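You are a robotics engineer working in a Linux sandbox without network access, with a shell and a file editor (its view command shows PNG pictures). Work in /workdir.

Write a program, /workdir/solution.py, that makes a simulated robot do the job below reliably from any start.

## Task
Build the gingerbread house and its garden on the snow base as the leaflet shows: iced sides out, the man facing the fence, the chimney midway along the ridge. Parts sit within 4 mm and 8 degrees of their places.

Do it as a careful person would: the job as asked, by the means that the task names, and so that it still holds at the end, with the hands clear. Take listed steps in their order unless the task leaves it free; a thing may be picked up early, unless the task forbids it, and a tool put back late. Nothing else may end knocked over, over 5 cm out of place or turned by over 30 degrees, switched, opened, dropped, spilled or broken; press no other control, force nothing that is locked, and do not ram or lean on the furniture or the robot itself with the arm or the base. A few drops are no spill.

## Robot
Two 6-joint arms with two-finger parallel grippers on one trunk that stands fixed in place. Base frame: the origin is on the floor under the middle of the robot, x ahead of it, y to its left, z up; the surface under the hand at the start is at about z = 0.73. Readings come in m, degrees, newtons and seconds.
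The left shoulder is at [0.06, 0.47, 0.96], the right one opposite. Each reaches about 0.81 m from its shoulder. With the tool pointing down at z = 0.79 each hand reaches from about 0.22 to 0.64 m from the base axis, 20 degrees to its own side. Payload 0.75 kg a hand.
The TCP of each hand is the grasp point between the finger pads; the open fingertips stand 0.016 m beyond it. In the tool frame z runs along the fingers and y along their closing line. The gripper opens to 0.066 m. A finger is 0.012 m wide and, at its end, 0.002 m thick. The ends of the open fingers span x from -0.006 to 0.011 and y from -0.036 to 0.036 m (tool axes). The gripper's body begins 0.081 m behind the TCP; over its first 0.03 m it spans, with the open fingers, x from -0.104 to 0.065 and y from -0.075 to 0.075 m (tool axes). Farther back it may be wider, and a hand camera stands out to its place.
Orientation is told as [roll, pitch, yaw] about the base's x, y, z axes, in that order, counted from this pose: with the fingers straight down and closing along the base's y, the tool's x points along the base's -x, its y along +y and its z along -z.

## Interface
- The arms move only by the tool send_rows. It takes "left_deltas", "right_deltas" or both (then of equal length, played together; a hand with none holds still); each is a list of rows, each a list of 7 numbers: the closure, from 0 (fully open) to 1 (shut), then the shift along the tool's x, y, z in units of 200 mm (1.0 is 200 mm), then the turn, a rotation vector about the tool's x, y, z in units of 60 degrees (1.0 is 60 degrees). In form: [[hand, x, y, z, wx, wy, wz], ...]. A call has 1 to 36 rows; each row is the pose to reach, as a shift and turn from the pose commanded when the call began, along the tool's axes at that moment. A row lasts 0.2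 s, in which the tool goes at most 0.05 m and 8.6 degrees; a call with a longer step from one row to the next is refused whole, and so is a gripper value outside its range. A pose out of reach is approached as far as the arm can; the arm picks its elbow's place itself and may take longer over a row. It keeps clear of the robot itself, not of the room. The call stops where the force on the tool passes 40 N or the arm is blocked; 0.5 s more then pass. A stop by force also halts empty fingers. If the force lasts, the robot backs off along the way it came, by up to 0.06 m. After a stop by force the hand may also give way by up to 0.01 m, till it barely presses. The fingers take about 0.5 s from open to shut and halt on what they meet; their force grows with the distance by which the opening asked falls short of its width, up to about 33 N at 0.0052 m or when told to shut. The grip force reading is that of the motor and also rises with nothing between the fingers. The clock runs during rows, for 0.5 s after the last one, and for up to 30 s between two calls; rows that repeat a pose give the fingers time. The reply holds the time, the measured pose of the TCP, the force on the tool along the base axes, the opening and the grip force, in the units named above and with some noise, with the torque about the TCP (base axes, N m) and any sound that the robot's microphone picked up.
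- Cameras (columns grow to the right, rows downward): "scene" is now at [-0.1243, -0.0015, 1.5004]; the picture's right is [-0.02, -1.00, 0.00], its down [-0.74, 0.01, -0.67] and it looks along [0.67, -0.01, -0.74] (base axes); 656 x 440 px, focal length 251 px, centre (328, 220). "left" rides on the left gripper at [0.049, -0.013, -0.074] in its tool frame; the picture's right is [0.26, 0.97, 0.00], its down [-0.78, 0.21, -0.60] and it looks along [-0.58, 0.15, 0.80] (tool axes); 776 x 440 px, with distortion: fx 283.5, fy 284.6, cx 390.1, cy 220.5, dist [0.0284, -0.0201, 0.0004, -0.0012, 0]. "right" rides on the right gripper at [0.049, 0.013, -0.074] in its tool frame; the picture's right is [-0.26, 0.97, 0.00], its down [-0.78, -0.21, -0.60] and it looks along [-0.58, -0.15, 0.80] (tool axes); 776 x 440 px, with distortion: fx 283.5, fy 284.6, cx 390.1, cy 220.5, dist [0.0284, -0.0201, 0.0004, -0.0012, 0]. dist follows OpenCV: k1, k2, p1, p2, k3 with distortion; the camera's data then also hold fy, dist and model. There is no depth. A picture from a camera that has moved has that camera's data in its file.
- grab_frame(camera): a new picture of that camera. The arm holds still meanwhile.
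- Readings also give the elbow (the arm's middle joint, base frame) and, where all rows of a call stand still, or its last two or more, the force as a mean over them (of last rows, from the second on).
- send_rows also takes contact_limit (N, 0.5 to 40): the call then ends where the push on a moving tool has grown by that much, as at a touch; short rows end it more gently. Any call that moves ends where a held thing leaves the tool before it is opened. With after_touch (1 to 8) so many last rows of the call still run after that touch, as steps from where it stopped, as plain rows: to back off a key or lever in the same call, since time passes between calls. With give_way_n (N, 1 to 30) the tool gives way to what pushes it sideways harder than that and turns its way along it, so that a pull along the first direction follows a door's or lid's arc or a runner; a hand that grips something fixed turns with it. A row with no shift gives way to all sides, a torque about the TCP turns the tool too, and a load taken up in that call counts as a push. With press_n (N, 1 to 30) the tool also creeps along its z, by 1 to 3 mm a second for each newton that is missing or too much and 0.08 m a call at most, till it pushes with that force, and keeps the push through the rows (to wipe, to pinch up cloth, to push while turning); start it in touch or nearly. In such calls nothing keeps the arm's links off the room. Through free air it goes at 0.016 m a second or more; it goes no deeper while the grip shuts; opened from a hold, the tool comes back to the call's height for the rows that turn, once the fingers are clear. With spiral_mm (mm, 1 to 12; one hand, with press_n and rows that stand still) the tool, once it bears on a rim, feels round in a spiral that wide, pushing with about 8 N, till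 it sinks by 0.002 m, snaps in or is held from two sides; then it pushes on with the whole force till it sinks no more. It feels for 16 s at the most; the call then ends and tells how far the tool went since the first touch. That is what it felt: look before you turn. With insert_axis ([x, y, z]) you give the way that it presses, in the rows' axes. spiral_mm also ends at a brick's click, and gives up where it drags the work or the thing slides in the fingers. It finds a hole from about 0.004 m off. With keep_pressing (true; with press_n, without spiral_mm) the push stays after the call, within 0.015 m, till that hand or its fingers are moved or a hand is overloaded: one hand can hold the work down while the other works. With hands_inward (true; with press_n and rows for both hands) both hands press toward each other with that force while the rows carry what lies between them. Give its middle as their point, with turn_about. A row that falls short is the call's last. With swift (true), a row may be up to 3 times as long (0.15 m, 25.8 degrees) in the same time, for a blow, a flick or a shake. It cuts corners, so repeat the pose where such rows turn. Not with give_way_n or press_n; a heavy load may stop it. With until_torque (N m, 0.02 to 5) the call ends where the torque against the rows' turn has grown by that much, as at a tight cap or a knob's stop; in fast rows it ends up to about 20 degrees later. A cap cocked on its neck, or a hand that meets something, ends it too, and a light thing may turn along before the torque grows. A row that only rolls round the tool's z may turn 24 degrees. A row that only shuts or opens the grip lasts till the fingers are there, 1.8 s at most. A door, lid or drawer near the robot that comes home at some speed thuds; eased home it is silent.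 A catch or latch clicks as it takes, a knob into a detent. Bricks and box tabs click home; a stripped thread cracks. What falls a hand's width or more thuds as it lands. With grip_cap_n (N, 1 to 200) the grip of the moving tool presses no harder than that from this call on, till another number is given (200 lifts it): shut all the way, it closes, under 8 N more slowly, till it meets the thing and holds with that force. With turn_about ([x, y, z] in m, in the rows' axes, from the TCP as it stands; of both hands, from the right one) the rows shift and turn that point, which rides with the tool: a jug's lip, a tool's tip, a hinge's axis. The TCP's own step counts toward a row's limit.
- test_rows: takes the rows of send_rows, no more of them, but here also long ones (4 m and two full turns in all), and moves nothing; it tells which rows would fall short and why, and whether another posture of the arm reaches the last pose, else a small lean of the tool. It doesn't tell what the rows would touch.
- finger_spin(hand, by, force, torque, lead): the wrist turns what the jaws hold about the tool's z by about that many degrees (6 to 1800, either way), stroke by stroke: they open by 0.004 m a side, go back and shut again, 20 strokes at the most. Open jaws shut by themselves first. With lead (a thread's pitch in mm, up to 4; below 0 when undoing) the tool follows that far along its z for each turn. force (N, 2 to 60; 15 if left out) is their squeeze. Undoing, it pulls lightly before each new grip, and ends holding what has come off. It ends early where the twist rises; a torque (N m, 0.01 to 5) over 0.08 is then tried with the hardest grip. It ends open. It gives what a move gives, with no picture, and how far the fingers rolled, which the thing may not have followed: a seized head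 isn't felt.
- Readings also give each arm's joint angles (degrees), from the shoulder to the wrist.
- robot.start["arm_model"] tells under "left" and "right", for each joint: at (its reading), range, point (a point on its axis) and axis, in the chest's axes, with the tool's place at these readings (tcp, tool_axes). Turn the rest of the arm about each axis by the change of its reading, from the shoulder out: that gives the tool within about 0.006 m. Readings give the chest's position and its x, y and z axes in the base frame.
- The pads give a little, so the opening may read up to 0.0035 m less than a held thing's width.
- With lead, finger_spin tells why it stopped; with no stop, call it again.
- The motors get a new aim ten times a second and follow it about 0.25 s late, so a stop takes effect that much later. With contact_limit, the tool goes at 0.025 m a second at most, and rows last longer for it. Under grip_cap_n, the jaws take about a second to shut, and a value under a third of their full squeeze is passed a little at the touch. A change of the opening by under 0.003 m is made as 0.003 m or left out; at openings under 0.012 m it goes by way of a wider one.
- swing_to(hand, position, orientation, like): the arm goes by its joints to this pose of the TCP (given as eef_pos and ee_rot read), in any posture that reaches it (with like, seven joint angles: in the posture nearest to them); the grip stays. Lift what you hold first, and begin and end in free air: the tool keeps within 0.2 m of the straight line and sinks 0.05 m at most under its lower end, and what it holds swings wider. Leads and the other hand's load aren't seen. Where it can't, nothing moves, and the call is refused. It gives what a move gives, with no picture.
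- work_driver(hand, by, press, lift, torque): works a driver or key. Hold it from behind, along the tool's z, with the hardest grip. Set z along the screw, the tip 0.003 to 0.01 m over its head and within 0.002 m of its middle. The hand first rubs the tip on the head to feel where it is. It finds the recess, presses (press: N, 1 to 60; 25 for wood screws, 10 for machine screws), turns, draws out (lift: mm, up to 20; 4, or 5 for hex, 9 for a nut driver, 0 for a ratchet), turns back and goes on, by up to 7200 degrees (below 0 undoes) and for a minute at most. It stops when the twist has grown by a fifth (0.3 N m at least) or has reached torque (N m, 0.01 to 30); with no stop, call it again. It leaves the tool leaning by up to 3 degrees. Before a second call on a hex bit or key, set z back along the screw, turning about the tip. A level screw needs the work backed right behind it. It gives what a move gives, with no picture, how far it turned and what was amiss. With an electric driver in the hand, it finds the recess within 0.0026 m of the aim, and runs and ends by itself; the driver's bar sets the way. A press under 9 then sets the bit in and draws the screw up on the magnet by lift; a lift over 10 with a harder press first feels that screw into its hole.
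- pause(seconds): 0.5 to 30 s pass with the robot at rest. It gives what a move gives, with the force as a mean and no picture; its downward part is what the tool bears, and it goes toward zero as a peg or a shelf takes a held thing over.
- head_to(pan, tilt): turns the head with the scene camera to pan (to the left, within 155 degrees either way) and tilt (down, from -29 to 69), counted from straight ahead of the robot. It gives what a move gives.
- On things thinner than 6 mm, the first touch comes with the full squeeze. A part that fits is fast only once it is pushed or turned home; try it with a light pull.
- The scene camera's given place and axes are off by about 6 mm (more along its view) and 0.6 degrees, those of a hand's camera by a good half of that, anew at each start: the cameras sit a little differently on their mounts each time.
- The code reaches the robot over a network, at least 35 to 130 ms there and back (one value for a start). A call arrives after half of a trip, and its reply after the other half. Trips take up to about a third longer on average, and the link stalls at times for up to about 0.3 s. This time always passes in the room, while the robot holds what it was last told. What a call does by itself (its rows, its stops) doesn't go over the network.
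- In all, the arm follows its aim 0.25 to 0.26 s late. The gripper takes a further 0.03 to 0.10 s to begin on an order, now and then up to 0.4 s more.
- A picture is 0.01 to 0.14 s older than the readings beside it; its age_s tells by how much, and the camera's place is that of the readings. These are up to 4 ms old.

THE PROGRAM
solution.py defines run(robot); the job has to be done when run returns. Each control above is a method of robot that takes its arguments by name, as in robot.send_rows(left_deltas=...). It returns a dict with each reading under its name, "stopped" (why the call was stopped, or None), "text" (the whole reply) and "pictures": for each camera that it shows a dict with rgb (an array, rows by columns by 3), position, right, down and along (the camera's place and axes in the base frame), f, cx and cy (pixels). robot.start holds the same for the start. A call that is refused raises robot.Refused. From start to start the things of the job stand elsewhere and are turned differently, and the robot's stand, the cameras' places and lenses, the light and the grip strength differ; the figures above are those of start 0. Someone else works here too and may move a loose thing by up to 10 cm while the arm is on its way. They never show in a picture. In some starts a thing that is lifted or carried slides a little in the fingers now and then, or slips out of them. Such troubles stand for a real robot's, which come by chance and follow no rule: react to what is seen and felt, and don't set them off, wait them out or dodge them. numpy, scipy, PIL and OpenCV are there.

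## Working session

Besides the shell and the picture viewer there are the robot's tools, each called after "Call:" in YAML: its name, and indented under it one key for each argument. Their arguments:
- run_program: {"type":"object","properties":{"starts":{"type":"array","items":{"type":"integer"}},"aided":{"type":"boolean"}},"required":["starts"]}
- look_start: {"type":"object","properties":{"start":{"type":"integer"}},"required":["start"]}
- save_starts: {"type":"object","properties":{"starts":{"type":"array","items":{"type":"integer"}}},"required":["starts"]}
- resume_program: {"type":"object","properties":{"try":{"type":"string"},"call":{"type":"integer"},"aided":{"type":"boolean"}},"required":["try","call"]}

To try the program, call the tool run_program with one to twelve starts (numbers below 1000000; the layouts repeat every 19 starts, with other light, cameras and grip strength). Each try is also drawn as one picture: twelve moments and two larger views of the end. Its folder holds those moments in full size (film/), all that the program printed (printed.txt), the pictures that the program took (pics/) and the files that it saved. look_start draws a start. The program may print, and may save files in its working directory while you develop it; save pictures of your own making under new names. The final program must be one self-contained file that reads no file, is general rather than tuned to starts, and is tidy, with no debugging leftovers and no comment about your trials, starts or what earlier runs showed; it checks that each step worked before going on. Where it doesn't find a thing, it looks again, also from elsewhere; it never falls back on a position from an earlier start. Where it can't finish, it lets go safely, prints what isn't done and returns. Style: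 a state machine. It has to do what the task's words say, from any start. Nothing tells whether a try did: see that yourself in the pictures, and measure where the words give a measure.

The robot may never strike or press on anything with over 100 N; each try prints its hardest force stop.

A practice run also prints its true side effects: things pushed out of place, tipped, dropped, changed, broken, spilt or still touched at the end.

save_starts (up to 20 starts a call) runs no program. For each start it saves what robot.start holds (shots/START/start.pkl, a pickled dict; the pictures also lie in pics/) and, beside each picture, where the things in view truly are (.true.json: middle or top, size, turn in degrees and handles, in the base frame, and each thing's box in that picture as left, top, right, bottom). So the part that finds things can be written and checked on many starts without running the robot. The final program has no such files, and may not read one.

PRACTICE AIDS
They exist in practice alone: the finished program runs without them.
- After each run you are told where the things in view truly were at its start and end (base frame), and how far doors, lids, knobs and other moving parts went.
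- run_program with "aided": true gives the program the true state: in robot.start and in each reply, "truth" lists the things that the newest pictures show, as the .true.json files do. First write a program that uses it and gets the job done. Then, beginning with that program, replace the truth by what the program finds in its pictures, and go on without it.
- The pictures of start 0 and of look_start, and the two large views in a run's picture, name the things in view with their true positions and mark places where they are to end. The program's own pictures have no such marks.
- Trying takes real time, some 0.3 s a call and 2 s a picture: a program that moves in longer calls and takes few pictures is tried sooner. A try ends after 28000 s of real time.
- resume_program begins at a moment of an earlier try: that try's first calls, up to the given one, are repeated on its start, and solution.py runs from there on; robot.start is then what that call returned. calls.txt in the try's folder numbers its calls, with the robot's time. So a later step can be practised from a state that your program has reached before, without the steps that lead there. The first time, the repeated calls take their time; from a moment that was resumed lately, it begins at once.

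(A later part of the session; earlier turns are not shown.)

View /workdir/runs/011_start2/film.png

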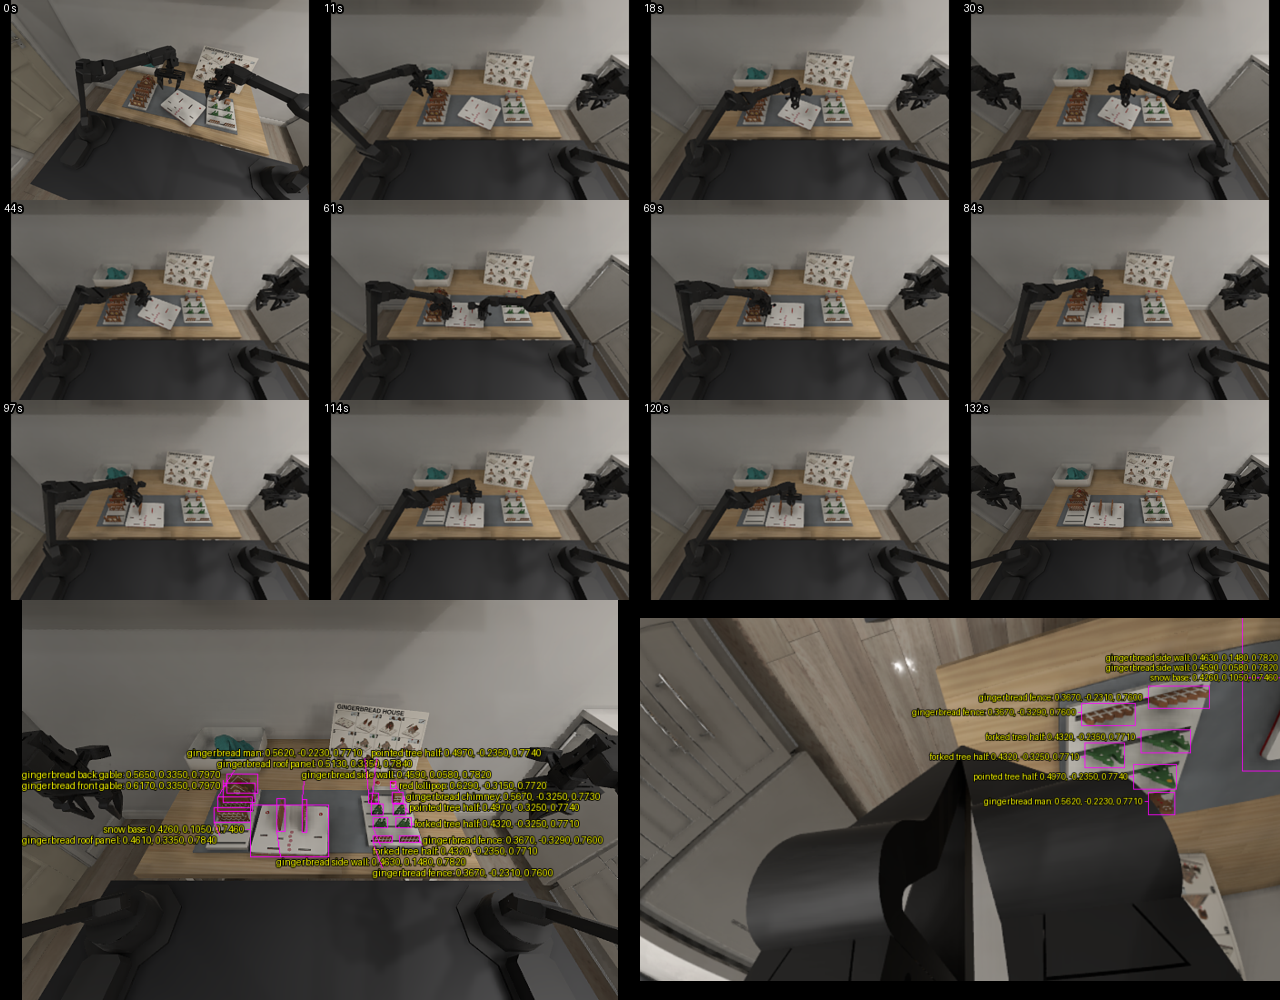

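Call:
run_program:
  starts: [2,4,5,7,8,18]
  aided: true

```text
start 2: the program ran to its end; ended at 594 s after 399 calls; force stops 0; side effects: house pop broken; house pop is still touched; picture: runs/012_start2/film.png
truly, at the start (base frame, m): snow base middle [0.449, -0.002, 0.746], turned -117.0 degrees; gingerbread side wall middle [0.357, 0.335, 0.776], turned -90.0 degrees; gingerbread side wall middle [0.409, 0.335, 0.776], turned -90.0 degrees; gingerbread front gable middle [0.617, 0.335, 0.797], turned -90.0 degrees; gingerbread back gable middle [0.565, 0.335, 0.797], turned -90.0 degrees; gingerbread roof panel middle [0.461, 0.335, 0.784], turned -90.0 degrees; gingerbread roof panel middle [0.513, 0.335, 0.784], turned -90.0 degrees; gingerbread chimney middle [0.567, -0.325, 0.773], turned -90.0 degrees; forked tree half middle [0.432, -0.235, 0.771], turned -90.0 degrees; pointed tree half middle [0.497, -0.235, 0.774], turned -90.0 degrees; forked tree half middle [0.432, -0.325, 0.771], turned -90.0 degrees; pointed tree half middle [0.497, -0.325, 0.774], turned -90.0 degrees; gingerbread fence middle [0.367, -0.231, 0.76], turned -90.0 degrees; gingerbread fence middle [0.367, -0.329, 0.76], turned -90.0 degrees; gingerbread man middle [0.562, -0.223, 0.771], turned -90.0 degrees; red lollipop middle [0.629, -0.315, 0.772], turned -90.0 degrees
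truly, at the end (base frame, m): snow base middle [0.401, -0.016, 0.746], turned -48.0 degrees; gingerbread side wall middle [0.457, -0.026, 0.782], turned 42.0 degrees; gingerbread side wall middle [0.397, 0.041, 0.782], turned -138.0 degrees; gingerbread front gable middle [0.397, -0.018, 0.814], turned -49.0 degrees; gingerbread back gable middle [0.457, 0.035, 0.813], turned 132.0 degrees; gingerbread roof panel middle [0.508, -0.059, 0.758], turned 33.0 degrees; gingerbread roof panel middle [0.403, 0.035, 0.841], turned -138.0 degrees; gingerbread chimney middle [0.427, 0.003, 0.775], turned 132.0 degrees; forked tree half middle [0.304, 0.035, 0.776], turned 132.0 degrees; pointed tree half middle [0.304, 0.035, 0.79], turned -138.0 degrees; forked tree half middle [0.44, -0.118, 0.776], turned 131.0 degrees; pointed tree half middle [0.44, -0.118, 0.79], turned -138.0 degrees; gingerbread fence middle [0.315, -0.244, 0.76], turned -94.0 degrees; gingerbread fence middle [0.307, -0.342, 0.76], turned -94.0 degrees; gingerbread man middle [0.51, -0.251, 0.771], turned -94.0 degrees; red lollipop middle [0.57, -0.348, 0.772], turned -94.0 degrees
3  0.1 -0.1 -0. ] [-4.3, -3.7, 0.7]
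      seat #377 [-1.7 21.7 -3.2 -0.1 -0.3 -0.5] [1.2, -0.1, 3.0]
      #379 base ok q0.92 s41/46 z0.8 [-0.   0.1  0.2 -0.   0.1  0. ]
      #379 forked tree ok q0.62 s26/32 z2.7 [-5.4  2.2  2.6  4.8 -0.6 11.8]
      #379 pointed tree ok q0.94 s14/12 z1.0 [ 0.2 -0.4 -0.7  2.  -1.2  0.9]
      seat #379 [-2.8 13.3 -9.2  2.2 -2.  -0.4] 
      #381 base ok q0.79 s38/49 z0.8 [-0.3 -0.2  0.2  0.   0.1  0. ]
      #381 forked tree ok q0.70 s18/38 z2.8 [  4.7  -4.6  -2.4  -4.9   0.1 -11.3]
      #381 pointed tree ok q0.77 s18/23 z2.5 [ 0.6  1.4  0.2 -0.6  0.3 -0.4]
      seat #382 [-0.2 31.9  0.1 -0.1  0.3  0.1] [-5.0, -4.0, -1.3]
      seat #383 [-0.1 19.5 -0.5  0.3  0.1 -0. ] [0.3, 1.5, 1.3]
      #385 base ok q0.78 s44/58 z0.8 [0.1 0.1 0.  0.1 0.2 0.1]
      #385 forked tree ok q0.64 s23/36 z2.2 [ 0.2  0.4  0.3 -0.3 -0.3 -0.5]
      #385 pointed tree ok q0.91 s16/18 z0.5 [-0.1 -0.1  0.1 -0.  -0.   0.1]
      seat #385 [-0.2  2.   0.6  0.1 -0.4  0.1] 
    held [-1.9  0.1  3.1 -0.6 -0.5 -0.6] 5.4
RELEASE [right pointed tree half] call 385 t=574 real=1095
INSPECT [right pointed tree half] call 387 t=577 real=1099
      #388 base ok q0.74 s42/55 z0.6 [-0.2 -0.1  0.1  0.   0.1 -0. ]
      #388 pointed tree ok q0.75 s15/19 z1.0 [-1.4  0.3  0.8  0.1 -0.1  1.9]
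      #390 pointed tree ok q0.80 s10/13 z0.7 [ 0.2 -0.   0.1  0.   0.2  0.1]
    RESULT right pointed tree half [1.9 2. ] [-0.6  0.3  0.2  0.1  0.1  2. ]
CHOOSE [right pointed tree half] call 390 t=579 real=1102
    grasp [ -1.8  -3.1  10.  -71.6 124.   26.1] 0.8
APPROACH [left lollipop] call 390 t=579 real=1103
      #392 block ok q0.82 s27/30 z3.6 [-1.2  2.   2.9  0.1 -0.4  0.1]
      #392 lollipop ok q0.85 s15/18 z5.1 [-0.1 -1.3 -4.2 -0.2  0.1  0. ]
      #394 block ok q0.82 s42/49 z4.6 [ 0.4 -0.8  2.1 -0.2 -0.2 -0.1]
      #394 lollipop ok q0.82 s19/23 z1.4 [ 0.3  0.7 -0.4  0.4  0.4  0. ]
GRIP [left lollipop] call 394 t=584 real=1108
FINISH [left lollipop] call 397 t=588 real=1112
   STOP 398 stopped in row 6 (right hand): the arm was blocked; the commanded pose is now the measured one
   TEXT 398 ['heard: thud']
blocked: stopped in row 6 (right hand): the arm was blocked; the commanded pose is now the measured one
FINISH [left lollipop] call 398 t=590 real=1119
not done: left lollipop
not done: right lollipop
not done: man
not done: left fence
not done: right fence
SUMMARY ['left lollipop', 'right lollipop', 'man', 'left fence', 'right fence'] calls 399 t 593.8 real 1124

start 4: the program ran to its end; ended at 147 s after 87 calls; force stops 0; side effects: house back is still touched; picture: runs/012_start4/film.png
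truly, at the start (base frame, m): snow base middle [0.471, 0.028, 0.746], turned -131.0 degrees; gingerbread side wall middle [0.407, 0.335, 0.776], turned -90.0 degrees; gingerbread side wall middle [0.459, 0.335, 0.776], turned -90.0 degrees; gingerbread front gable middle [0.667, 0.335, 0.797], turned -90.0 degrees; gingerbread back gable middle [0.615, 0.335, 0.797], turned -90.0 degrees; gingerbread roof panel middle [0.511, 0.335, 0.784], turned -90.0 degrees; gingerbread roof panel middle [0.563, 0.335, 0.784], turned -90.0 degrees; gingerbread chimney middle [0.617, -0.325, 0.773], turned -90.0 degrees; forked tree half middle [0.482, -0.235, 0.771], turned -90.0 degrees; pointed tree half middle [0.547, -0.235, 0.774], turned -90.0 degrees; forked tree half middle [0.482, -0.325, 0.771], turned -90.0 degrees; pointed tree half middle [0.547, -0.325, 0.774], turned -90.0 degrees; gingerbread fence middle [0.417, -0.231, 0.76], turned -90.0 degrees; gingerbread fence middle [0.417, -0.329, 0.76], turned -90.0 degrees; gingerbread man middle [0.612, -0.223, 0.771], turned -90.0 degrees; red lollipop middle [0.679, -0.315, 0.772], turned -90.0 degrees
truly, at the end (base frame, m): snow base middle [0.445, 0.108, 0.746], turned -96.0 degrees; gingerbread side wall middle [0.476, 0.059, 0.782], turned -6.0 degrees; gingerbread side wall middle [0.485, 0.149, 0.782], turned 174.0 degrees; gingerbread front gable middle [0.667, 0.335, 0.797], turned -90.0 degrees; gingerbread back gable middle [0.222, 0.524, 0.993], turned -178.0 degrees; gingerbread roof panel middle [0.511, 0.335, 0.784], turned -90.0 degrees; gingerbread roof panel middle [0.559, 0.335, 0.784], turned -90.0 degrees; gingerbread chimney middle [0.617, -0.325, 0.773], turned -90.0 degrees; forked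 tree half middle [0.482, -0.235, 0.771], turned -90.0 degrees; pointed tree half middle [0.547, -0.235, 0.774], turned -90.0 degrees; forked tree half middle [0.482, -0.325, 0.771], turned -90.0 degrees; pointed tree half middle [0.547, -0.325, 0.774], turned -90.0 degrees; gingerbread fence middle [0.417, -0.231, 0.76], turned -90.0 degrees; gingerbread fence middle [0.417, -0.329, 0.76], turned -90.0 degrees; gingerbread man middle [0.612, -0.223, 0.771], turned -90.0 degrees; red lollipop middle [0.679, -0.315, 0.772], turned -90.0 degrees
    #61 wall ok q0.55 s20/36 z1.5 [ 0.1  0.5  0.2 -0.3  0.  -0.4]
GRIP [right wall] call 61 t=105 real=163
      #66 wall ok q0.85 s35/41 z0.4 [-0.2  0.3 -0.  -0.   0.2 -0.3]
    held [ 0.4 -0.   0.   0.  -0.3  0.2] 5.5
BRING [right wall] call 66 t=111 real=173
      #68 base ok q0.96 s65/67 z0.8 [ 0.1 -0.3  0.5 -0.1  0.1  0.1]
      #68 wall ok q0.87 s36/42 z0.6 [ 0.  -0.  -0.1  0.  -0.   0.1]
    held [ 0.4 -0.1  0.   0.  -0.2  0.1] 5.5
INSERT [right wall] call 68 t=117 real=181
      #70 base ok q0.90 s69/76 z0.7 [-0.   0.   0.   0.  -0.1  0. ]
      #70 wall ok q0.87 s37/42 z0.6 [-0.1  0.1  0.1 -0.1 -0.  -0.1]
      seat #71 [ 0.7 14.8 -0.1 -0.1  0.3 -0.2] [2.6, -2.4, -2.5]
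      seat #72 [-2.1  2.8 -1.2  0.2 -0.   0. ] [0.2, -0.6, 0.8]
      #74 base ok q0.82 s41/48 z1.1 [ 0.   0.2 -0.2  0.1  0.1 -0.1]
      #74 wall ok q0.86 s36/35 z3.6 [ 0.1 -0.1  0.4 -0.7 -0.1  0. ]
      seat #74 [-0.5  0.6  0.7 -0.8 -0.2  0.2] 
    held [ 0.4  0.   0.  -0.8 -0.2  0.1] 5.5
RELEASE [right wall] call 74 t=124 real=196
INSPECT [right wall] call 76 t=128 real=202
      #77 base ok q0.92 s77/85 z1.8 [ 0.1 -0.6 -0.  -0.2 -0.   0.2]
      #77 wall ok q0.83 s30/33 z0.7 [ 0.1 -0.1  0.1 -1.  -0.4 -0. ]
      #79 wall ok q0.96 s40/42 z2.6 [ 0.4 -0.1  0.2  0.9  0.1 -0.2]
    RESULT right wall [0.4 0.4] [-0.   0.   0.5 -0.3 -0.2 -0.2]
CHOOSE [right wall] call 79 t=130 real=206
    grasp [  0.6 110.4  -0.   89.4 -11.8 -11.8] 0.2
APPROACH [back gable] call 79 t=130 real=206
      #81 plate rack ok q0.64 s129/186 z1.8 [ 7.3 -0.7  0.7  0.1  0.3  0.4]
      #81 back gable ok q0.53 s20/27 z1.0 [ 1.9 -0.3 -1.1  1.4 -1.3 -1.3]
      #83 plate rack ok q0.62 s87/172 z2.0 [ 4.7 -4.4  0.8  0.1  0.1 -1. ]
      #83 back gable ok q0.56 s25/41 z1.7 [-5.1  4.9 -0.4  1.   1.5  3.6]
GRIP [back gable] call 83 t=138 real=216
FINISH [back gable] call 86 t=143 real=223
not done: back gable
not done: front gable
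not done: left roof panel
not done: right roof panel
not done: chimney
not done: left forked tree half
not done: right forked tree half
not done: left pointed tree half
not done: right pointed tree half
not done: left lollipop
not done: right lollipop
not done: man
not done: left fence
not done: right fence
SUMMARY ['back gable', 'front gable', 'left roof panel', 'right roof panel', 'chimney', 'left forked tree half', 'right forked tree half', 'left pointed tree half', 'right pointed tree half', 'left lollipop', 'right lollipop', 'man', 'left fence', 'right fence'] calls 87 t 147.2 real 232

start 5: the program ran to its end; ended at 580 s after 378 calls; force stops 0; side effects: tree foot broken; house pop is still touched; picture: runs/012_start5/film.png
truly, at the start (base frame, m): snow base middle [0.412, -0.055, 0.746], turned 6.0 degrees; gingerbread side wall middle [0.357, 0.335, 0.776], turned -90.0 degrees; gingerbread side wall middle [0.409, 0.335, 0.776], turned -90.0 degrees; gingerbread front gable middle [0.617, 0.335, 0.797], turned -90.0 degrees; gingerbread back gable middle [0.565, 0.335, 0.797], turned -90.0 degrees; gingerbread roof panel middle [0.461, 0.335, 0.784], turned -90.0 degrees; gingerbread roof panel middle [0.513, 0.335, 0.784], turned -90.0 degrees; gingerbread chimney middle [0.567, -0.325, 0.773], turned -90.0 degrees; forked tree half middle [0.432, -0.235, 0.771], turned -90.0 degrees; pointed tree half middle [0.497, -0.235, 0.774], turned -90.0 degrees; forked tree half middle [0.432, -0.325, 0.771], turned -90.0 degrees; pointed tree half middle [0.497, -0.325, 0.774], turned -90.0 degrees; gingerbread fence middle [0.367, -0.231, 0.76], turned -90.0 degrees; gingerbread fence middle [0.367, -0.329, 0.76], turned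 -90.0 degrees; gingerbread man middle [0.562, -0.223, 0.771], turned -90.0 degrees; red lollipop middle [0.629, -0.315, 0.772], turned -90.0 degrees
truly, at the end (base frame, m): snow base middle [0.431, -0.003, 0.746], turned -46.0 degrees; gingerbread side wall middle [0.487, -0.011, 0.782], turned 43.0 degrees; gingerbread side wall middle [0.425, 0.054, 0.782], turned -137.0 degrees; gingerbread front gable middle [0.427, -0.005, 0.813], turned -46.0 degrees; gingerbread back gable middle [0.486, 0.049, 0.813], turned 134.0 degrees; gingerbread roof panel middle [0.481, -0.004, 0.841], turned 43.0 degrees; gingerbread roof panel middle [0.431, 0.048, 0.841], turned -137.0 degrees; gingerbread chimney middle [0.457, 0.023, 0.89], turned -47.0 degrees; forked tree half middle [0.331, 0.043, 0.776], turned -45.0 degrees; pointed tree half middle [0.331, 0.045, 0.79], turned -135.0 degrees; forked tree half middle [0.475, -0.103, 0.776], turned 133.0 degrees; pointed tree half middle [0.474, -0.104, 0.79], turned -135.0 degrees; gingerbread fence middle [0.361, -0.233, 0.76], turned -91.0 degrees; gingerbread fence middle [0.36, -0.331, 0.76], turned -90.0 degrees; gingerbread man middle [0.556, -0.227, 0.771], turned -91.0 degrees; red lollipop middle [0.22, -0.528, 1.021], turned -138.0 degrees
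  0.3 -0.6 -0.  -0.  -0. ]
      #351 pointed tree ok q0.59 s13/22 z1.3 [ 0.3 -0.  -0.2  0.2 -0.7  0.1]
GRIP [right pointed tree half] call 351 t=540 real=972
      #356 pointed tree ok q0.52 s12/25 z1.0 [-0.5  0.3  0.3 -0.9 -0.7 -0.2]
    held [ 0.3  0.1  0.4  0.8  0.1 -0.8] 4.1
BRING [right pointed tree half] call 356 t=546 real=981
      #358 base ok q0.98 s46/45 z1.5 [ 0.5  0.3  1.2  0.1 -0.1 -0.1]
      #358 forked tree ok q0.59 s10/20 z2.4 [ 0.8 -0.3 -0.5 -0.2 -0.1 -0.2]
      #358 pointed tree ok q0.71 s12/17 z1.1 [-0.6  1.1 -0.3  1.2  0.8  2.3]
    held [ 1.8 -0.   1.5 -0.3 -2.2  0.2] 4.0
INSERT [right pointed tree half] call 358 t=551 real=988
      #360 base ok q0.96 s41/42 z1.5 [-0.2 -0.  -0.5 -0.   0.1 -0.1]
      #360 forked tree ok q0.57 s15/24 z1.7 [ 0.2  0.1  0.3  0.4  0.4 -0.4]
      #360 pointed tree ok q0.71 s11/16 z0.3 [ 0.   0.3 -0.   0.   0.   0.1]
      seat #361 [-2.1 36.1 -1.6  0.  -0.2 -0.4] [4.2, 4.0, -0.3]
      seat #363 [ 2.1 16.3  0.4  0.   0.1  0.6] [-4.2, -3.4, -0.1]
      #365 base ok q0.94 s55/60 z0.9 [ 0.4 -0.3  0.1  0.1  0.   0.1]
      #365 forked tree ok q0.62 s20/30 z0.8 [-0.3  0.4  0.8 -1.8 -2.   0.8]
      #365 pointed tree ok q0.51 s6/12 z0.9 [-0.  -0.  -0.1  0.2  0.  -0.1]
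      seat #365 [ 1.  -0.4 -0.5  0.5  0.3  0.1] 
    held [ 1.8  0.   1.8 -0.5 -2.2  0.2] 3.9
RELEASE [right pointed tree half] call 365 t=560 real=1004
INSPECT [right pointed tree half] call 367 t=564 real=1010
      #368 base ok q0.92 s64/72 z1.3 [-0.2  0.1 -0.2 -0.1 -0.  -0.1]
      #368 pointed tree ok q0.87 s10/16 z1.0 [-0.6 -2.7 -0.9  0.8 -2.   0.5]
      #370 pointed tree ok q0.87 s7/8 z1.3 [ 0.2 -1.3 -0.1 -0.2  0.1  0.3]
    RESULT right pointed tree half [5.2 2.1] [-2.8 -3.7 -1.9  0.6 -1.9  0.9]
CHOOSE [right pointed tree half] call 370 t=565 real=1013
    grasp [ -2.5  -2.5  10.  -54.3 131.   19.7] 0.8
APPROACH [left lollipop] call 370 t=565 real=1013
      #372 block ok q0.67 s39/55 z5.8 [-2.1  0.3  5.1  0.5 -0.6  0.1]
      #372 lollipop ok q0.80 s12/18 z2.1 [ 0.6 -0.3 -6.1 -2.4  1.3 -0.3]
      #374 block ok q0.67 s46/69 z3.4 [ 0.1 -0.2  1.6 -0.1 -0.1 -0. ]
      #374 lollipop ok q0.75 s16/22 z2.3 [ 1.6  1.1  0.1  1.6 -1.8 -0.4]
GRIP [left lollipop] call 374 t=571 real=1019
FINISH [left lollipop] call 377 t=575 real=1023
not done: left lollipop
not done: right lollipop
not done: man
not done: left fence
not done: right fence
SUMMARY ['left lollipop', 'right lollipop', 'man', 'left fence', 'right fence'] calls 378 t 579.4 real 1031

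start 7: the program ran to its end; ended at 588 s after 380 calls; force stops 0; side effects: tree top broken; house pop broken; house pop is still touched; picture: runs/012_start7/film.png
truly, at the start (base frame, m): snow base middle [0.4, 0.073, 0.746], turned -50.0 degrees; gingerbread side wall middle [0.257, 0.335, 0.776], turned -90.0 degrees; gingerbread side wall middle [0.309, 0.335, 0.776], turned -90.0 degrees; gingerbread front gable middle [0.517, 0.335, 0.797], turned -90.0 degrees; gingerbread back gable middle [0.465, 0.335, 0.797], turned -90.0 degrees; gingerbread roof panel middle [0.361, 0.335, 0.784], turned -90.0 degrees; gingerbread roof panel middle [0.413, 0.335, 0.784], turned -90.0 degrees; gingerbread chimney middle [0.467, -0.325, 0.773], turned -90.0 degrees; forked tree half middle [0.332, -0.235, 0.771], turned -90.0 degrees; pointed tree half middle [0.397, -0.235, 0.774], turned -90.0 degrees; forked tree half middle [0.332, -0.325, 0.771], turned -90.0 degrees; pointed tree half middle [0.397, -0.325, 0.774], turned -90.0 degrees; gingerbread fence middle [0.267, -0.231, 0.76], turned -90.0 degrees; gingerbread fence middle [0.267, -0.329, 0.76], turned -90.0 degrees; gingerbread man middle [0.462, -0.223, 0.771], turned -90.0 degrees; red lollipop middle [0.529, -0.315, 0.772], turned -90.0 degrees
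truly, at the end (base frame, m): snow base middle [0.438, 0.0, 0.746], turned -43.0 degrees; gingerbread side wall middle [0.494, -0.004, 0.782], turned 46.0 degrees; gingerbread side wall middle [0.428, 0.057, 0.782], turned -134.0 degrees; gingerbread front gable middle [0.434, -0.002, 0.813], turned -43.0 degrees; gingerbread back gable middle [0.489, 0.055, 0.813], turned 137.0 degrees; gingerbread roof panel middle [0.53, -0.036, 0.787], turned 46.0 degrees; gingerbread roof panel middle [0.435, 0.052, 0.841], turned -134.0 degrees; gingerbread chimney middle [0.455, 0.029, 0.884], turned -44.0 degrees; forked tree half middle [0.337, 0.041, 0.776], turned 137.0 degrees; pointed tree half middle [0.337, 0.042, 0.79], turned -133.0 degrees; forked tree half middle [0.479, -0.105, 0.776], turned 136.0 degrees; pointed tree half middle [0.474, -0.11, 0.797], turned -143.0 degrees; gingerbread fence middle [0.268, -0.233, 0.76], turned -90.0 degrees; gingerbread fence middle [0.268, -0.331, 0.76], turned -90.0 degrees; gingerbread man middle [0.463, -0.225, 0.771], turned -90.0 degrees; red lollipop middle [0.227, -0.517, 1.03], turned -68.0 degrees
  0.5  0.3  0.   0.   0. ]
      #356 forked tree ok q0.57 s29/46 z3.3 [-5.9  5.4  2.6  5.6 -0.9 11.7]
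      #356 pointed tree NO q0.31 s6/16 z2.6 [ 0.1 -0.1 -0.4  0.4  0.1 -0. ]
      seat #356 [-4.4 20.2 -7.7  0.7 -1.2 -1.8] 
      #358 base ok q0.86 s34/41 z0.6 [ 0.1 -0.2  0.1  0.1  0.1 -0. ]
      #358 forked tree ok q0.69 s28/45 z3.1 [  4.2  -6.5  -1.8  -4.8   0.7 -11.2]
      #358 pointed tree ok q0.42 s10/19 z0.8 [ 0.  -0.1 -0.1  0.1  0.  -0. ]
      seat #359 [-0.9 32.7  0.3  0.2  0.1  0. ] [7.8, 6.8, -0.1]
      seat #361 [ 0.7 23.3 -7.4 -0.  -0.4 -0.1] [-2.1, -3.1, 5.8]
      #363 base ok q0.92 s33/35 z0.6 [ 0.3  0.2 -0.1 -0.   0.1 -0. ]
      #363 forked tree ok q0.59 s31/44 z3.4 [-6.9  6.1  0.7  1.1 -1.4 12.5]
      #363 pointed tree ok q0.50 s8/19 z0.8 [-0.7  0.9 -0.2  0.2  0.5 -2.6]
      seat #363 [-5.8 20.  -9.2  0.3 -1.  -4.4] 
    held [-6.3 -1.1  7.8 -3.4  6.  -0.7] 3.2
RELEASE [right pointed tree half] call 363 t=565 real=1067
INSPECT [right pointed tree half] call 365 t=569 real=1076
      #366 base ok q0.70 s40/58 z0.7 [-0.3 -0.2  0.3  0.   0.1  0.1]
      #366 pointed tree NO q0.25 s3/13 z1.4 [ 0.6  0.1 -1.8 -1.3  2.   0.1]
      #368 pointed tree NO q0.19 s2/10 z1.2 [ 0.1  0.1 -2.  -1.1  1.6  0. ]
    RESULT right pointed tree half [5.4 0. ] [-4.7 -0.  -2.7  0.   0.   0. ]
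CHOOSE [right pointed tree half] call 368 t=571 real=1080
    grasp [ -3.5   0.9  10.   18.3 139.   -6.7] 0.8
APPROACH [left lollipop] call 368 t=571 real=1080
      #370 block ok q0.66 s44/62 z3.8 [ 0.1 -2.8  3.4 -0.3 -0.3 -0.5]
      #370 lollipop NO q0.01 s0/20 z1.2 [ 0.4 -0.5  0.8  0.   0.   0. ]
      #372 block ok q0.64 s49/75 z1.8 [-0.1 -0.1  0.8 -0.  -0.   0.1]
      #372 lollipop NO q0.03 s1/27 z2.0 [0.8 0.4 1.4 0.8 0.2 0. ]
CHOOSE [left lollipop] call 372 t=577 real=1087
    grasp [ -3.1   1.8  10.   36.4 136.  -13.3] 0.8
APPROACH [left lollipop] call 372 t=577 real=1087
      #374 block ok q0.89 s29/32 z0.9 [ 0.4  0.3  0.2  0.1 -0.   0. ]
      #374 lollipop ok q0.73 s13/20 z1.9 [ 0.4 -0.8 -5.8  0.3  1.  -0.6]
      #376 block ok q0.87 s39/45 z1.4 [-0.  -0.1  0.5  0.1 -0.1  0. ]
      #376 lollipop ok q0.78 s20/25 z1.1 [ 0.4 -0.2  0.2 -0.5 -0.4  0.1]
GRIP [left lollipop] call 376 t=581 real=1092
FINISH [left lollipop] call 379 t=584 real=1096
not done: left lollipop
not done: right lollipop
not done: man
not done: left fence
not done: right fence
SUMMARY ['left lollipop', 'right lollipop', 'man', 'left fence', 'right fence'] calls 380 t 588.3 real 1103

start 8: the program ran to its end; ended at 319 s after 205 calls; force stops 0; side effects: none; picture: runs/012_start8/film.png
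truly, at the start (base frame, m): snow base middle [0.489, 0.014, 0.746], turned -22.0 degrees; gingerbread side wall middle [0.357, 0.335, 0.776], turned -90.0 degrees; gingerbread side wall middle [0.409, 0.335, 0.776], turned -90.0 degrees; gingerbread front gable middle [0.617, 0.335, 0.797], turned -90.0 degrees; gingerbread back gable middle [0.565, 0.335, 0.797], turned -90.0 degrees; gingerbread roof panel middle [0.461, 0.335, 0.784], turned -90.0 degrees; gingerbread roof panel middle [0.513, 0.335, 0.784], turned -90.0 degrees; gingerbread chimney middle [0.567, -0.325, 0.773], turned -90.0 degrees; forked tree half middle [0.432, -0.235, 0.771], turned -90.0 degrees; pointed tree half middle [0.497, -0.235, 0.774], turned -90.0 degrees; forked tree half middle [0.432, -0.325, 0.771], turned -90.0 degrees; pointed tree half middle [0.497, -0.325, 0.774], turned -90.0 degrees; gingerbread fence middle [0.367, -0.231, 0.76], turned -90.0 degrees; gingerbread fence middle [0.367, -0.329, 0.76], turned -90.0 degrees; gingerbread man middle [0.562, -0.223, 0.771], turned -90.0 degrees; red lollipop middle [0.629, -0.315, 0.772], turned -90.0 degrees
truly, at the end (base frame, m): snow base middle [0.442, 0.106, 0.746], turned -80.0 degrees; gingerbread side wall middle [0.485, 0.067, 0.782], turned 10.0 degrees; gingerbread side wall middle [0.469, 0.155, 0.782], turned -171.0 degrees; gingerbread front gable middle [0.437, 0.104, 0.813], turned -80.0 degrees; gingerbread back gable middle [0.521, 0.108, 0.838], turned 93.0 degrees; gingerbread roof panel middle [0.456, 0.331, 0.784], turned -90.0 degrees; gingerbread roof panel middle [0.476, 0.198, 0.788], turned -176.0 degrees; gingerbread chimney middle [0.567, -0.325, 0.773], turned -90.0 degrees; forked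 tree half middle [0.432, -0.235, 0.771], turned -90.0 degrees; pointed tree half middle [0.497, -0.235, 0.774], turned -90.0 degrees; forked tree half middle [0.432, -0.325, 0.771], turned -90.0 degrees; pointed tree half middle [0.497, -0.325, 0.774], turned -90.0 degrees; gingerbread fence middle [0.367, -0.231, 0.76], turned -90.0 degrees; gingerbread fence middle [0.367, -0.329, 0.76], turned -90.0 degrees; gingerbread man middle [0.562, -0.223, 0.771], turned -90.0 degrees; red lollipop middle [0.629, -0.315, 0.772], turned -90.0 degrees
0.1 -0.2  0.1]
      #181 roof ok q0.97 s31/33 z1.1 [-0.1 -0.1  0.1 -0.2  0.   0.1]
      seat #182 [ 0.7  1.4 13.6  0.3 -0.1 -0.2] [-3.3, 5.5, 1.2]
      seat #184 [-6.  -2.  11.4 -1.   0.4  0.6] [-4.9, 8.4, 5.3]
      #186 base ok q1.00 s11/10 z0.2 [-0.  -0.2 -0.  -0.   0.  -0.1]
      #186 back gable NO q0.20 s6/28 z3.0 [-2.1  2.   0.5  0.3 -0.1  0.7]
      #186 front gable ok q0.61 s11/17 z1.4 [ 0.6  0.   1.6 -2.1 -1.2  1.4]
      #186 roof ok q1.00 s32/33 z0.7 [ 0.1 -0.1  0.  -0.1 -0.   0.2]
      seat #187 [-0.5 -0.7 13.8  0.1  0.3 -0.1] [-3.9, 5.6, 0.7]
      seat #189 [-6.3 -0.6 11.3 -0.8  0.3  0.6] [-4.9, 8.9, 5.0]
    held [-0.2 -0.2 -0.7  1.9 -0.1 -0.4] 5.7
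RELEASE [left roof panel] call 189 t=292 real=600
INSPECT [left roof panel] call 191 t=297 real=608
      #192 base ok q0.89 s32/36 z1.6 [-1.2  1.6 -0.6 -0.4  0.2  0.4]
      #192 roof NO q0.11 s2/12 z1.6 [-0.3 -0.  -0.   0.  -4.1  0.7]
      #194 roof NO q0.08 s13/178 z1.8 [-1.2  0.6 -1.3  3.3 -0.1 -1.1]
    RESULT left roof panel [6.8 0. ] [-6.5  1.4 -1.4  0.   0.   0. ]
CHOOSE [left roof panel] call 194 t=301 real=613
    grasp [   3.7  100.5   -0.     0.  -127.3  127.3] 0.0
APPROACH [right roof panel] call 194 t=301 real=613
      #196 plate rack ok q0.59 s170/295 z2.7 [-1.1  0.2  0.   0.4 -0.3  0.1]
      #196 roof ok q0.73 s24/40 z2.0 [-0.1  0.1  0.  -1.5 -0.4  0.2]
      #198 plate rack ok q0.53 s150/280 z1.0 [-0.3  0.   0.1 -0.  -0.1 -0.1]
      #198 roof ok q0.68 s26/38 z0.8 [-0.1  0.2 -0.1 -0.2  0.1  0.4]
GRIP [right roof panel] call 198 t=306 real=621
      #203 roof ok q0.83 s24/32 z2.8 [ 0.6  0.8 -3.3  3.9 -0.4  0.9]
    held [-0.7 -0.6  0.1  3.9  0.8 -0.4] 5.6
BRING [right roof panel] call 203 t=311 real=630
   STOP 204 stopped in row 10 (left hand): the held thing left the tool; the commanded pose is now the measured one
   TEXT 204 ['heard: thud']
dropped
FINISH [right roof panel] call 204 t=314 real=636
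dropped
FINISH [right roof panel] call 205 t=319 real=641
not done: right roof panel
not done: chimney
not done: left forked tree half
not done: right forked tree half
not done: left pointed tree half
not done: right pointed tree half
not done: left lollipop
not done: right lollipop
not done: man
not done: left fence
not done: right fence
SUMMARY ['right roof panel', 'chimney', 'left forked tree half', 'right forked tree half', 'left pointed tree half', 'right pointed tree half', 'left lollipop', 'right lollipop', 'man', 'left fence', 'right fence'] calls 205 t 318.6 real 641

start 18: the program ran to its end; ended at 555 s after 390 calls; force stops 0; side effects: house pop broken; house pop is still touched; picture: runs/012_start18/film.png
truly, at the start (base frame, m): snow base middle [0.451, 0.016, 0.746], turned -172.0 degrees; gingerbread side wall middle [0.357, 0.335, 0.776], turned -90.0 degrees; gingerbread side wall middle [0.409, 0.335, 0.776], turned -90.0 degrees; gingerbread front gable middle [0.617, 0.335, 0.797], turned -90.0 degrees; gingerbread back gable middle [0.565, 0.335, 0.797], turned -90.0 degrees; gingerbread roof panel middle [0.461, 0.335, 0.784], turned -90.0 degrees; gingerbread roof panel middle [0.513, 0.335, 0.784], turned -90.0 degrees; gingerbread chimney middle [0.567, -0.325, 0.773], turned -90.0 degrees; forked tree half middle [0.432, -0.235, 0.771], turned -90.0 degrees; pointed tree half middle [0.497, -0.235, 0.774], turned -90.0 degrees; forked tree half middle [0.432, -0.325, 0.771], turned -90.0 degrees; pointed tree half middle [0.497, -0.325, 0.774], turned -90.0 degrees; gingerbread fence middle [0.367, -0.231, 0.76], turned -90.0 degrees; gingerbread fence middle [0.367, -0.329, 0.76], turned -90.0 degrees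; gingerbread man middle [0.562, -0.223, 0.771], turned -90.0 degrees; red lollipop middle [0.629, -0.315, 0.772], turned -90.0 degrees
truly, at the end (base frame, m): snow base middle [0.439, 0.0, 0.746], turned -44.0 degrees; gingerbread side wall middle [0.495, -0.006, 0.782], turned 46.0 degrees; gingerbread side wall middle [0.43, 0.056, 0.782], turned -134.0 degrees; gingerbread front gable middle [0.435, -0.003, 0.813], turned -44.0 degrees; gingerbread back gable middle [0.491, 0.054, 0.813], turned 136.0 degrees; gingerbread roof panel middle [0.572, -0.08, 0.754], turned 45.0 degrees; gingerbread roof panel middle [0.437, 0.05, 0.841], turned -134.0 degrees; forked tree half middle [0.337, 0.042, 0.776], turned -43.0 degrees; pointed tree half middle [0.337, 0.042, 0.79], turned -133.0 degrees; forked tree half middle [0.485, -0.099, 0.776], turned 133.0 degrees; pointed tree half middle [0.484, -0.101, 0.79], turned -133.0 degrees; gingerbread fence middle [0.367, -0.232, 0.76], turned -90.0 degrees; gingerbread fence middle [0.367, -0.33, 0.76], turned -90.0 degrees; gingerbread man middle [0.562, -0.224, 0.771], turned -90.0 degrees; red lollipop middle [0.235, -0.521, 1.029], turned -68.0 degrees; red lollipop middle [0.649, -0.254, 0.759], turned -44.0 degrees
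ed tree ok q0.68 s22/24 z2.1 [-3.3 -0.7  2.1  6.6 -3.7 -3. ]
      #366 pointed tree ok q0.69 s10/14 z2.0 [-0.5 -0.2 -0.1 -0.   0.2 -0.8]
    held [-0.2  0.1  1.6 -0.3  0.5 -0.3] 5.1
INSERT [right pointed tree half] call 366 t=526 real=956
      #368 base ok q0.89 s32/36 z1.3 [ 0.1 -0.5  0.2 -0.   0.  -0.1]
      #368 forked tree ok q0.63 s14/34 z3.2 [  5.1  -4.8  -3.7  -8.   -2.8 -12.1]
      #368 pointed tree ok q0.61 s11/19 z1.3 [ 0.5 -3.2  0.4 -1.2 -0.4 -2.3]
      seat #369 [ 1.5 30.3  1.8 -0.3 -0.1  0.5] [-5.4, -5.3, -0.7]
      seat #371 [ 0.4 20.4 -1.   0.3 -0.1 -0.1] [2.1, 0.9, 1.0]
      #373 base ok q0.95 s53/55 z0.8 [ 0.1  0.4 -0.1  0.1  0.  -0. ]
      #373 forked tree ok q0.63 s19/30 z0.9 [0.2 0.3 0.  0.6 4.3 0.4]
      #373 pointed tree ok q0.77 s7/13 z0.6 [-0.7  0.8 -0.2  0.5  0.3 -2.5]
      seat #373 [-2.2  2.5 -1.   0.9  0.2 -2.6] 
    held [-2.1  0.2 -0.6  0.3  5.3 -0.5] 5.1
RELEASE [right pointed tree half] call 373 t=534 real=974
INSPECT [right pointed tree half] call 375 t=538 real=979
      #376 base ok q0.86 s50/60 z1.2 [-0.2 -0.5  0.2  0.   0.   0. ]
      #376 pointed tree ok q0.76 s13/16 z1.1 [-0.5 -0.5 -0.5 -0.1  0.3  1.8]
      #378 pointed tree ok q0.91 s11/12 z1.1 [ 0.5 -0.4 -0.2  0.  -0.  -0.1]
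    RESULT right pointed tree half [1.2 1.7] [ 0.6 -0.7 -0.9 -0.1  0.3  1.6]
CHOOSE [right pointed tree half] call 378 t=539 real=981
    grasp [ -3.5   0.9  10.   18.3 139.   -6.7] 0.8
APPROACH [left lollipop] call 378 t=539 real=982
      #380 block ok q0.62 s41/63 z5.4 [-1.7 -0.8  4.8 -0.4 -0.5 -0.3]
      #380 lollipop NO q0.03 s1/20 z0.1 [-0. -0. -0.  0. -0.  0.]
      #382 block ok q0.63 s47/74 z3.4 [ 0.5  0.2  1.3  0.  -0.1  0.1]
      #382 lollipop NO q0.04 s1/26 z2.4 [ 0.5 -0.3  1.8  0.4  0.6  0.1]
CHOOSE [left lollipop] call 382 t=544 real=987
    grasp [ -3.1   1.8  10.   36.4 136.  -13.3] 0.8
APPROACH [left lollipop] call 382 t=544 real=988
      #384 block ok q0.84 s30/35 z1.7 [-0.8 -0.1  0.1  0.  -0.1 -0.1]
      #384 lollipop ok q0.75 s12/17 z2.4 [ 1.9 -0.5 -6.9  2.3  0.4  0. ]
      #386 block ok q0.79 s39/50 z2.2 [ 0.5 -0.1  0.8  0.1 -0.1  0.1]
      #386 lollipop ok q0.86 s20/24 z3.0 [ 0.1 -1.   0.6 -2.1 -0.2 -0. ]
GRIP [left lollipop] call 386 t=547 real=992
FINISH [left lollipop] call 389 t=551 real=995
not done: left lollipop
not done: right lollipop
not done: man
not done: left fence
not done: right fence
SUMMARY ['left lollipop', 'right lollipop', 'man', 'left fence', 'right fence'] calls 390 t 555.1 real 1002
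```

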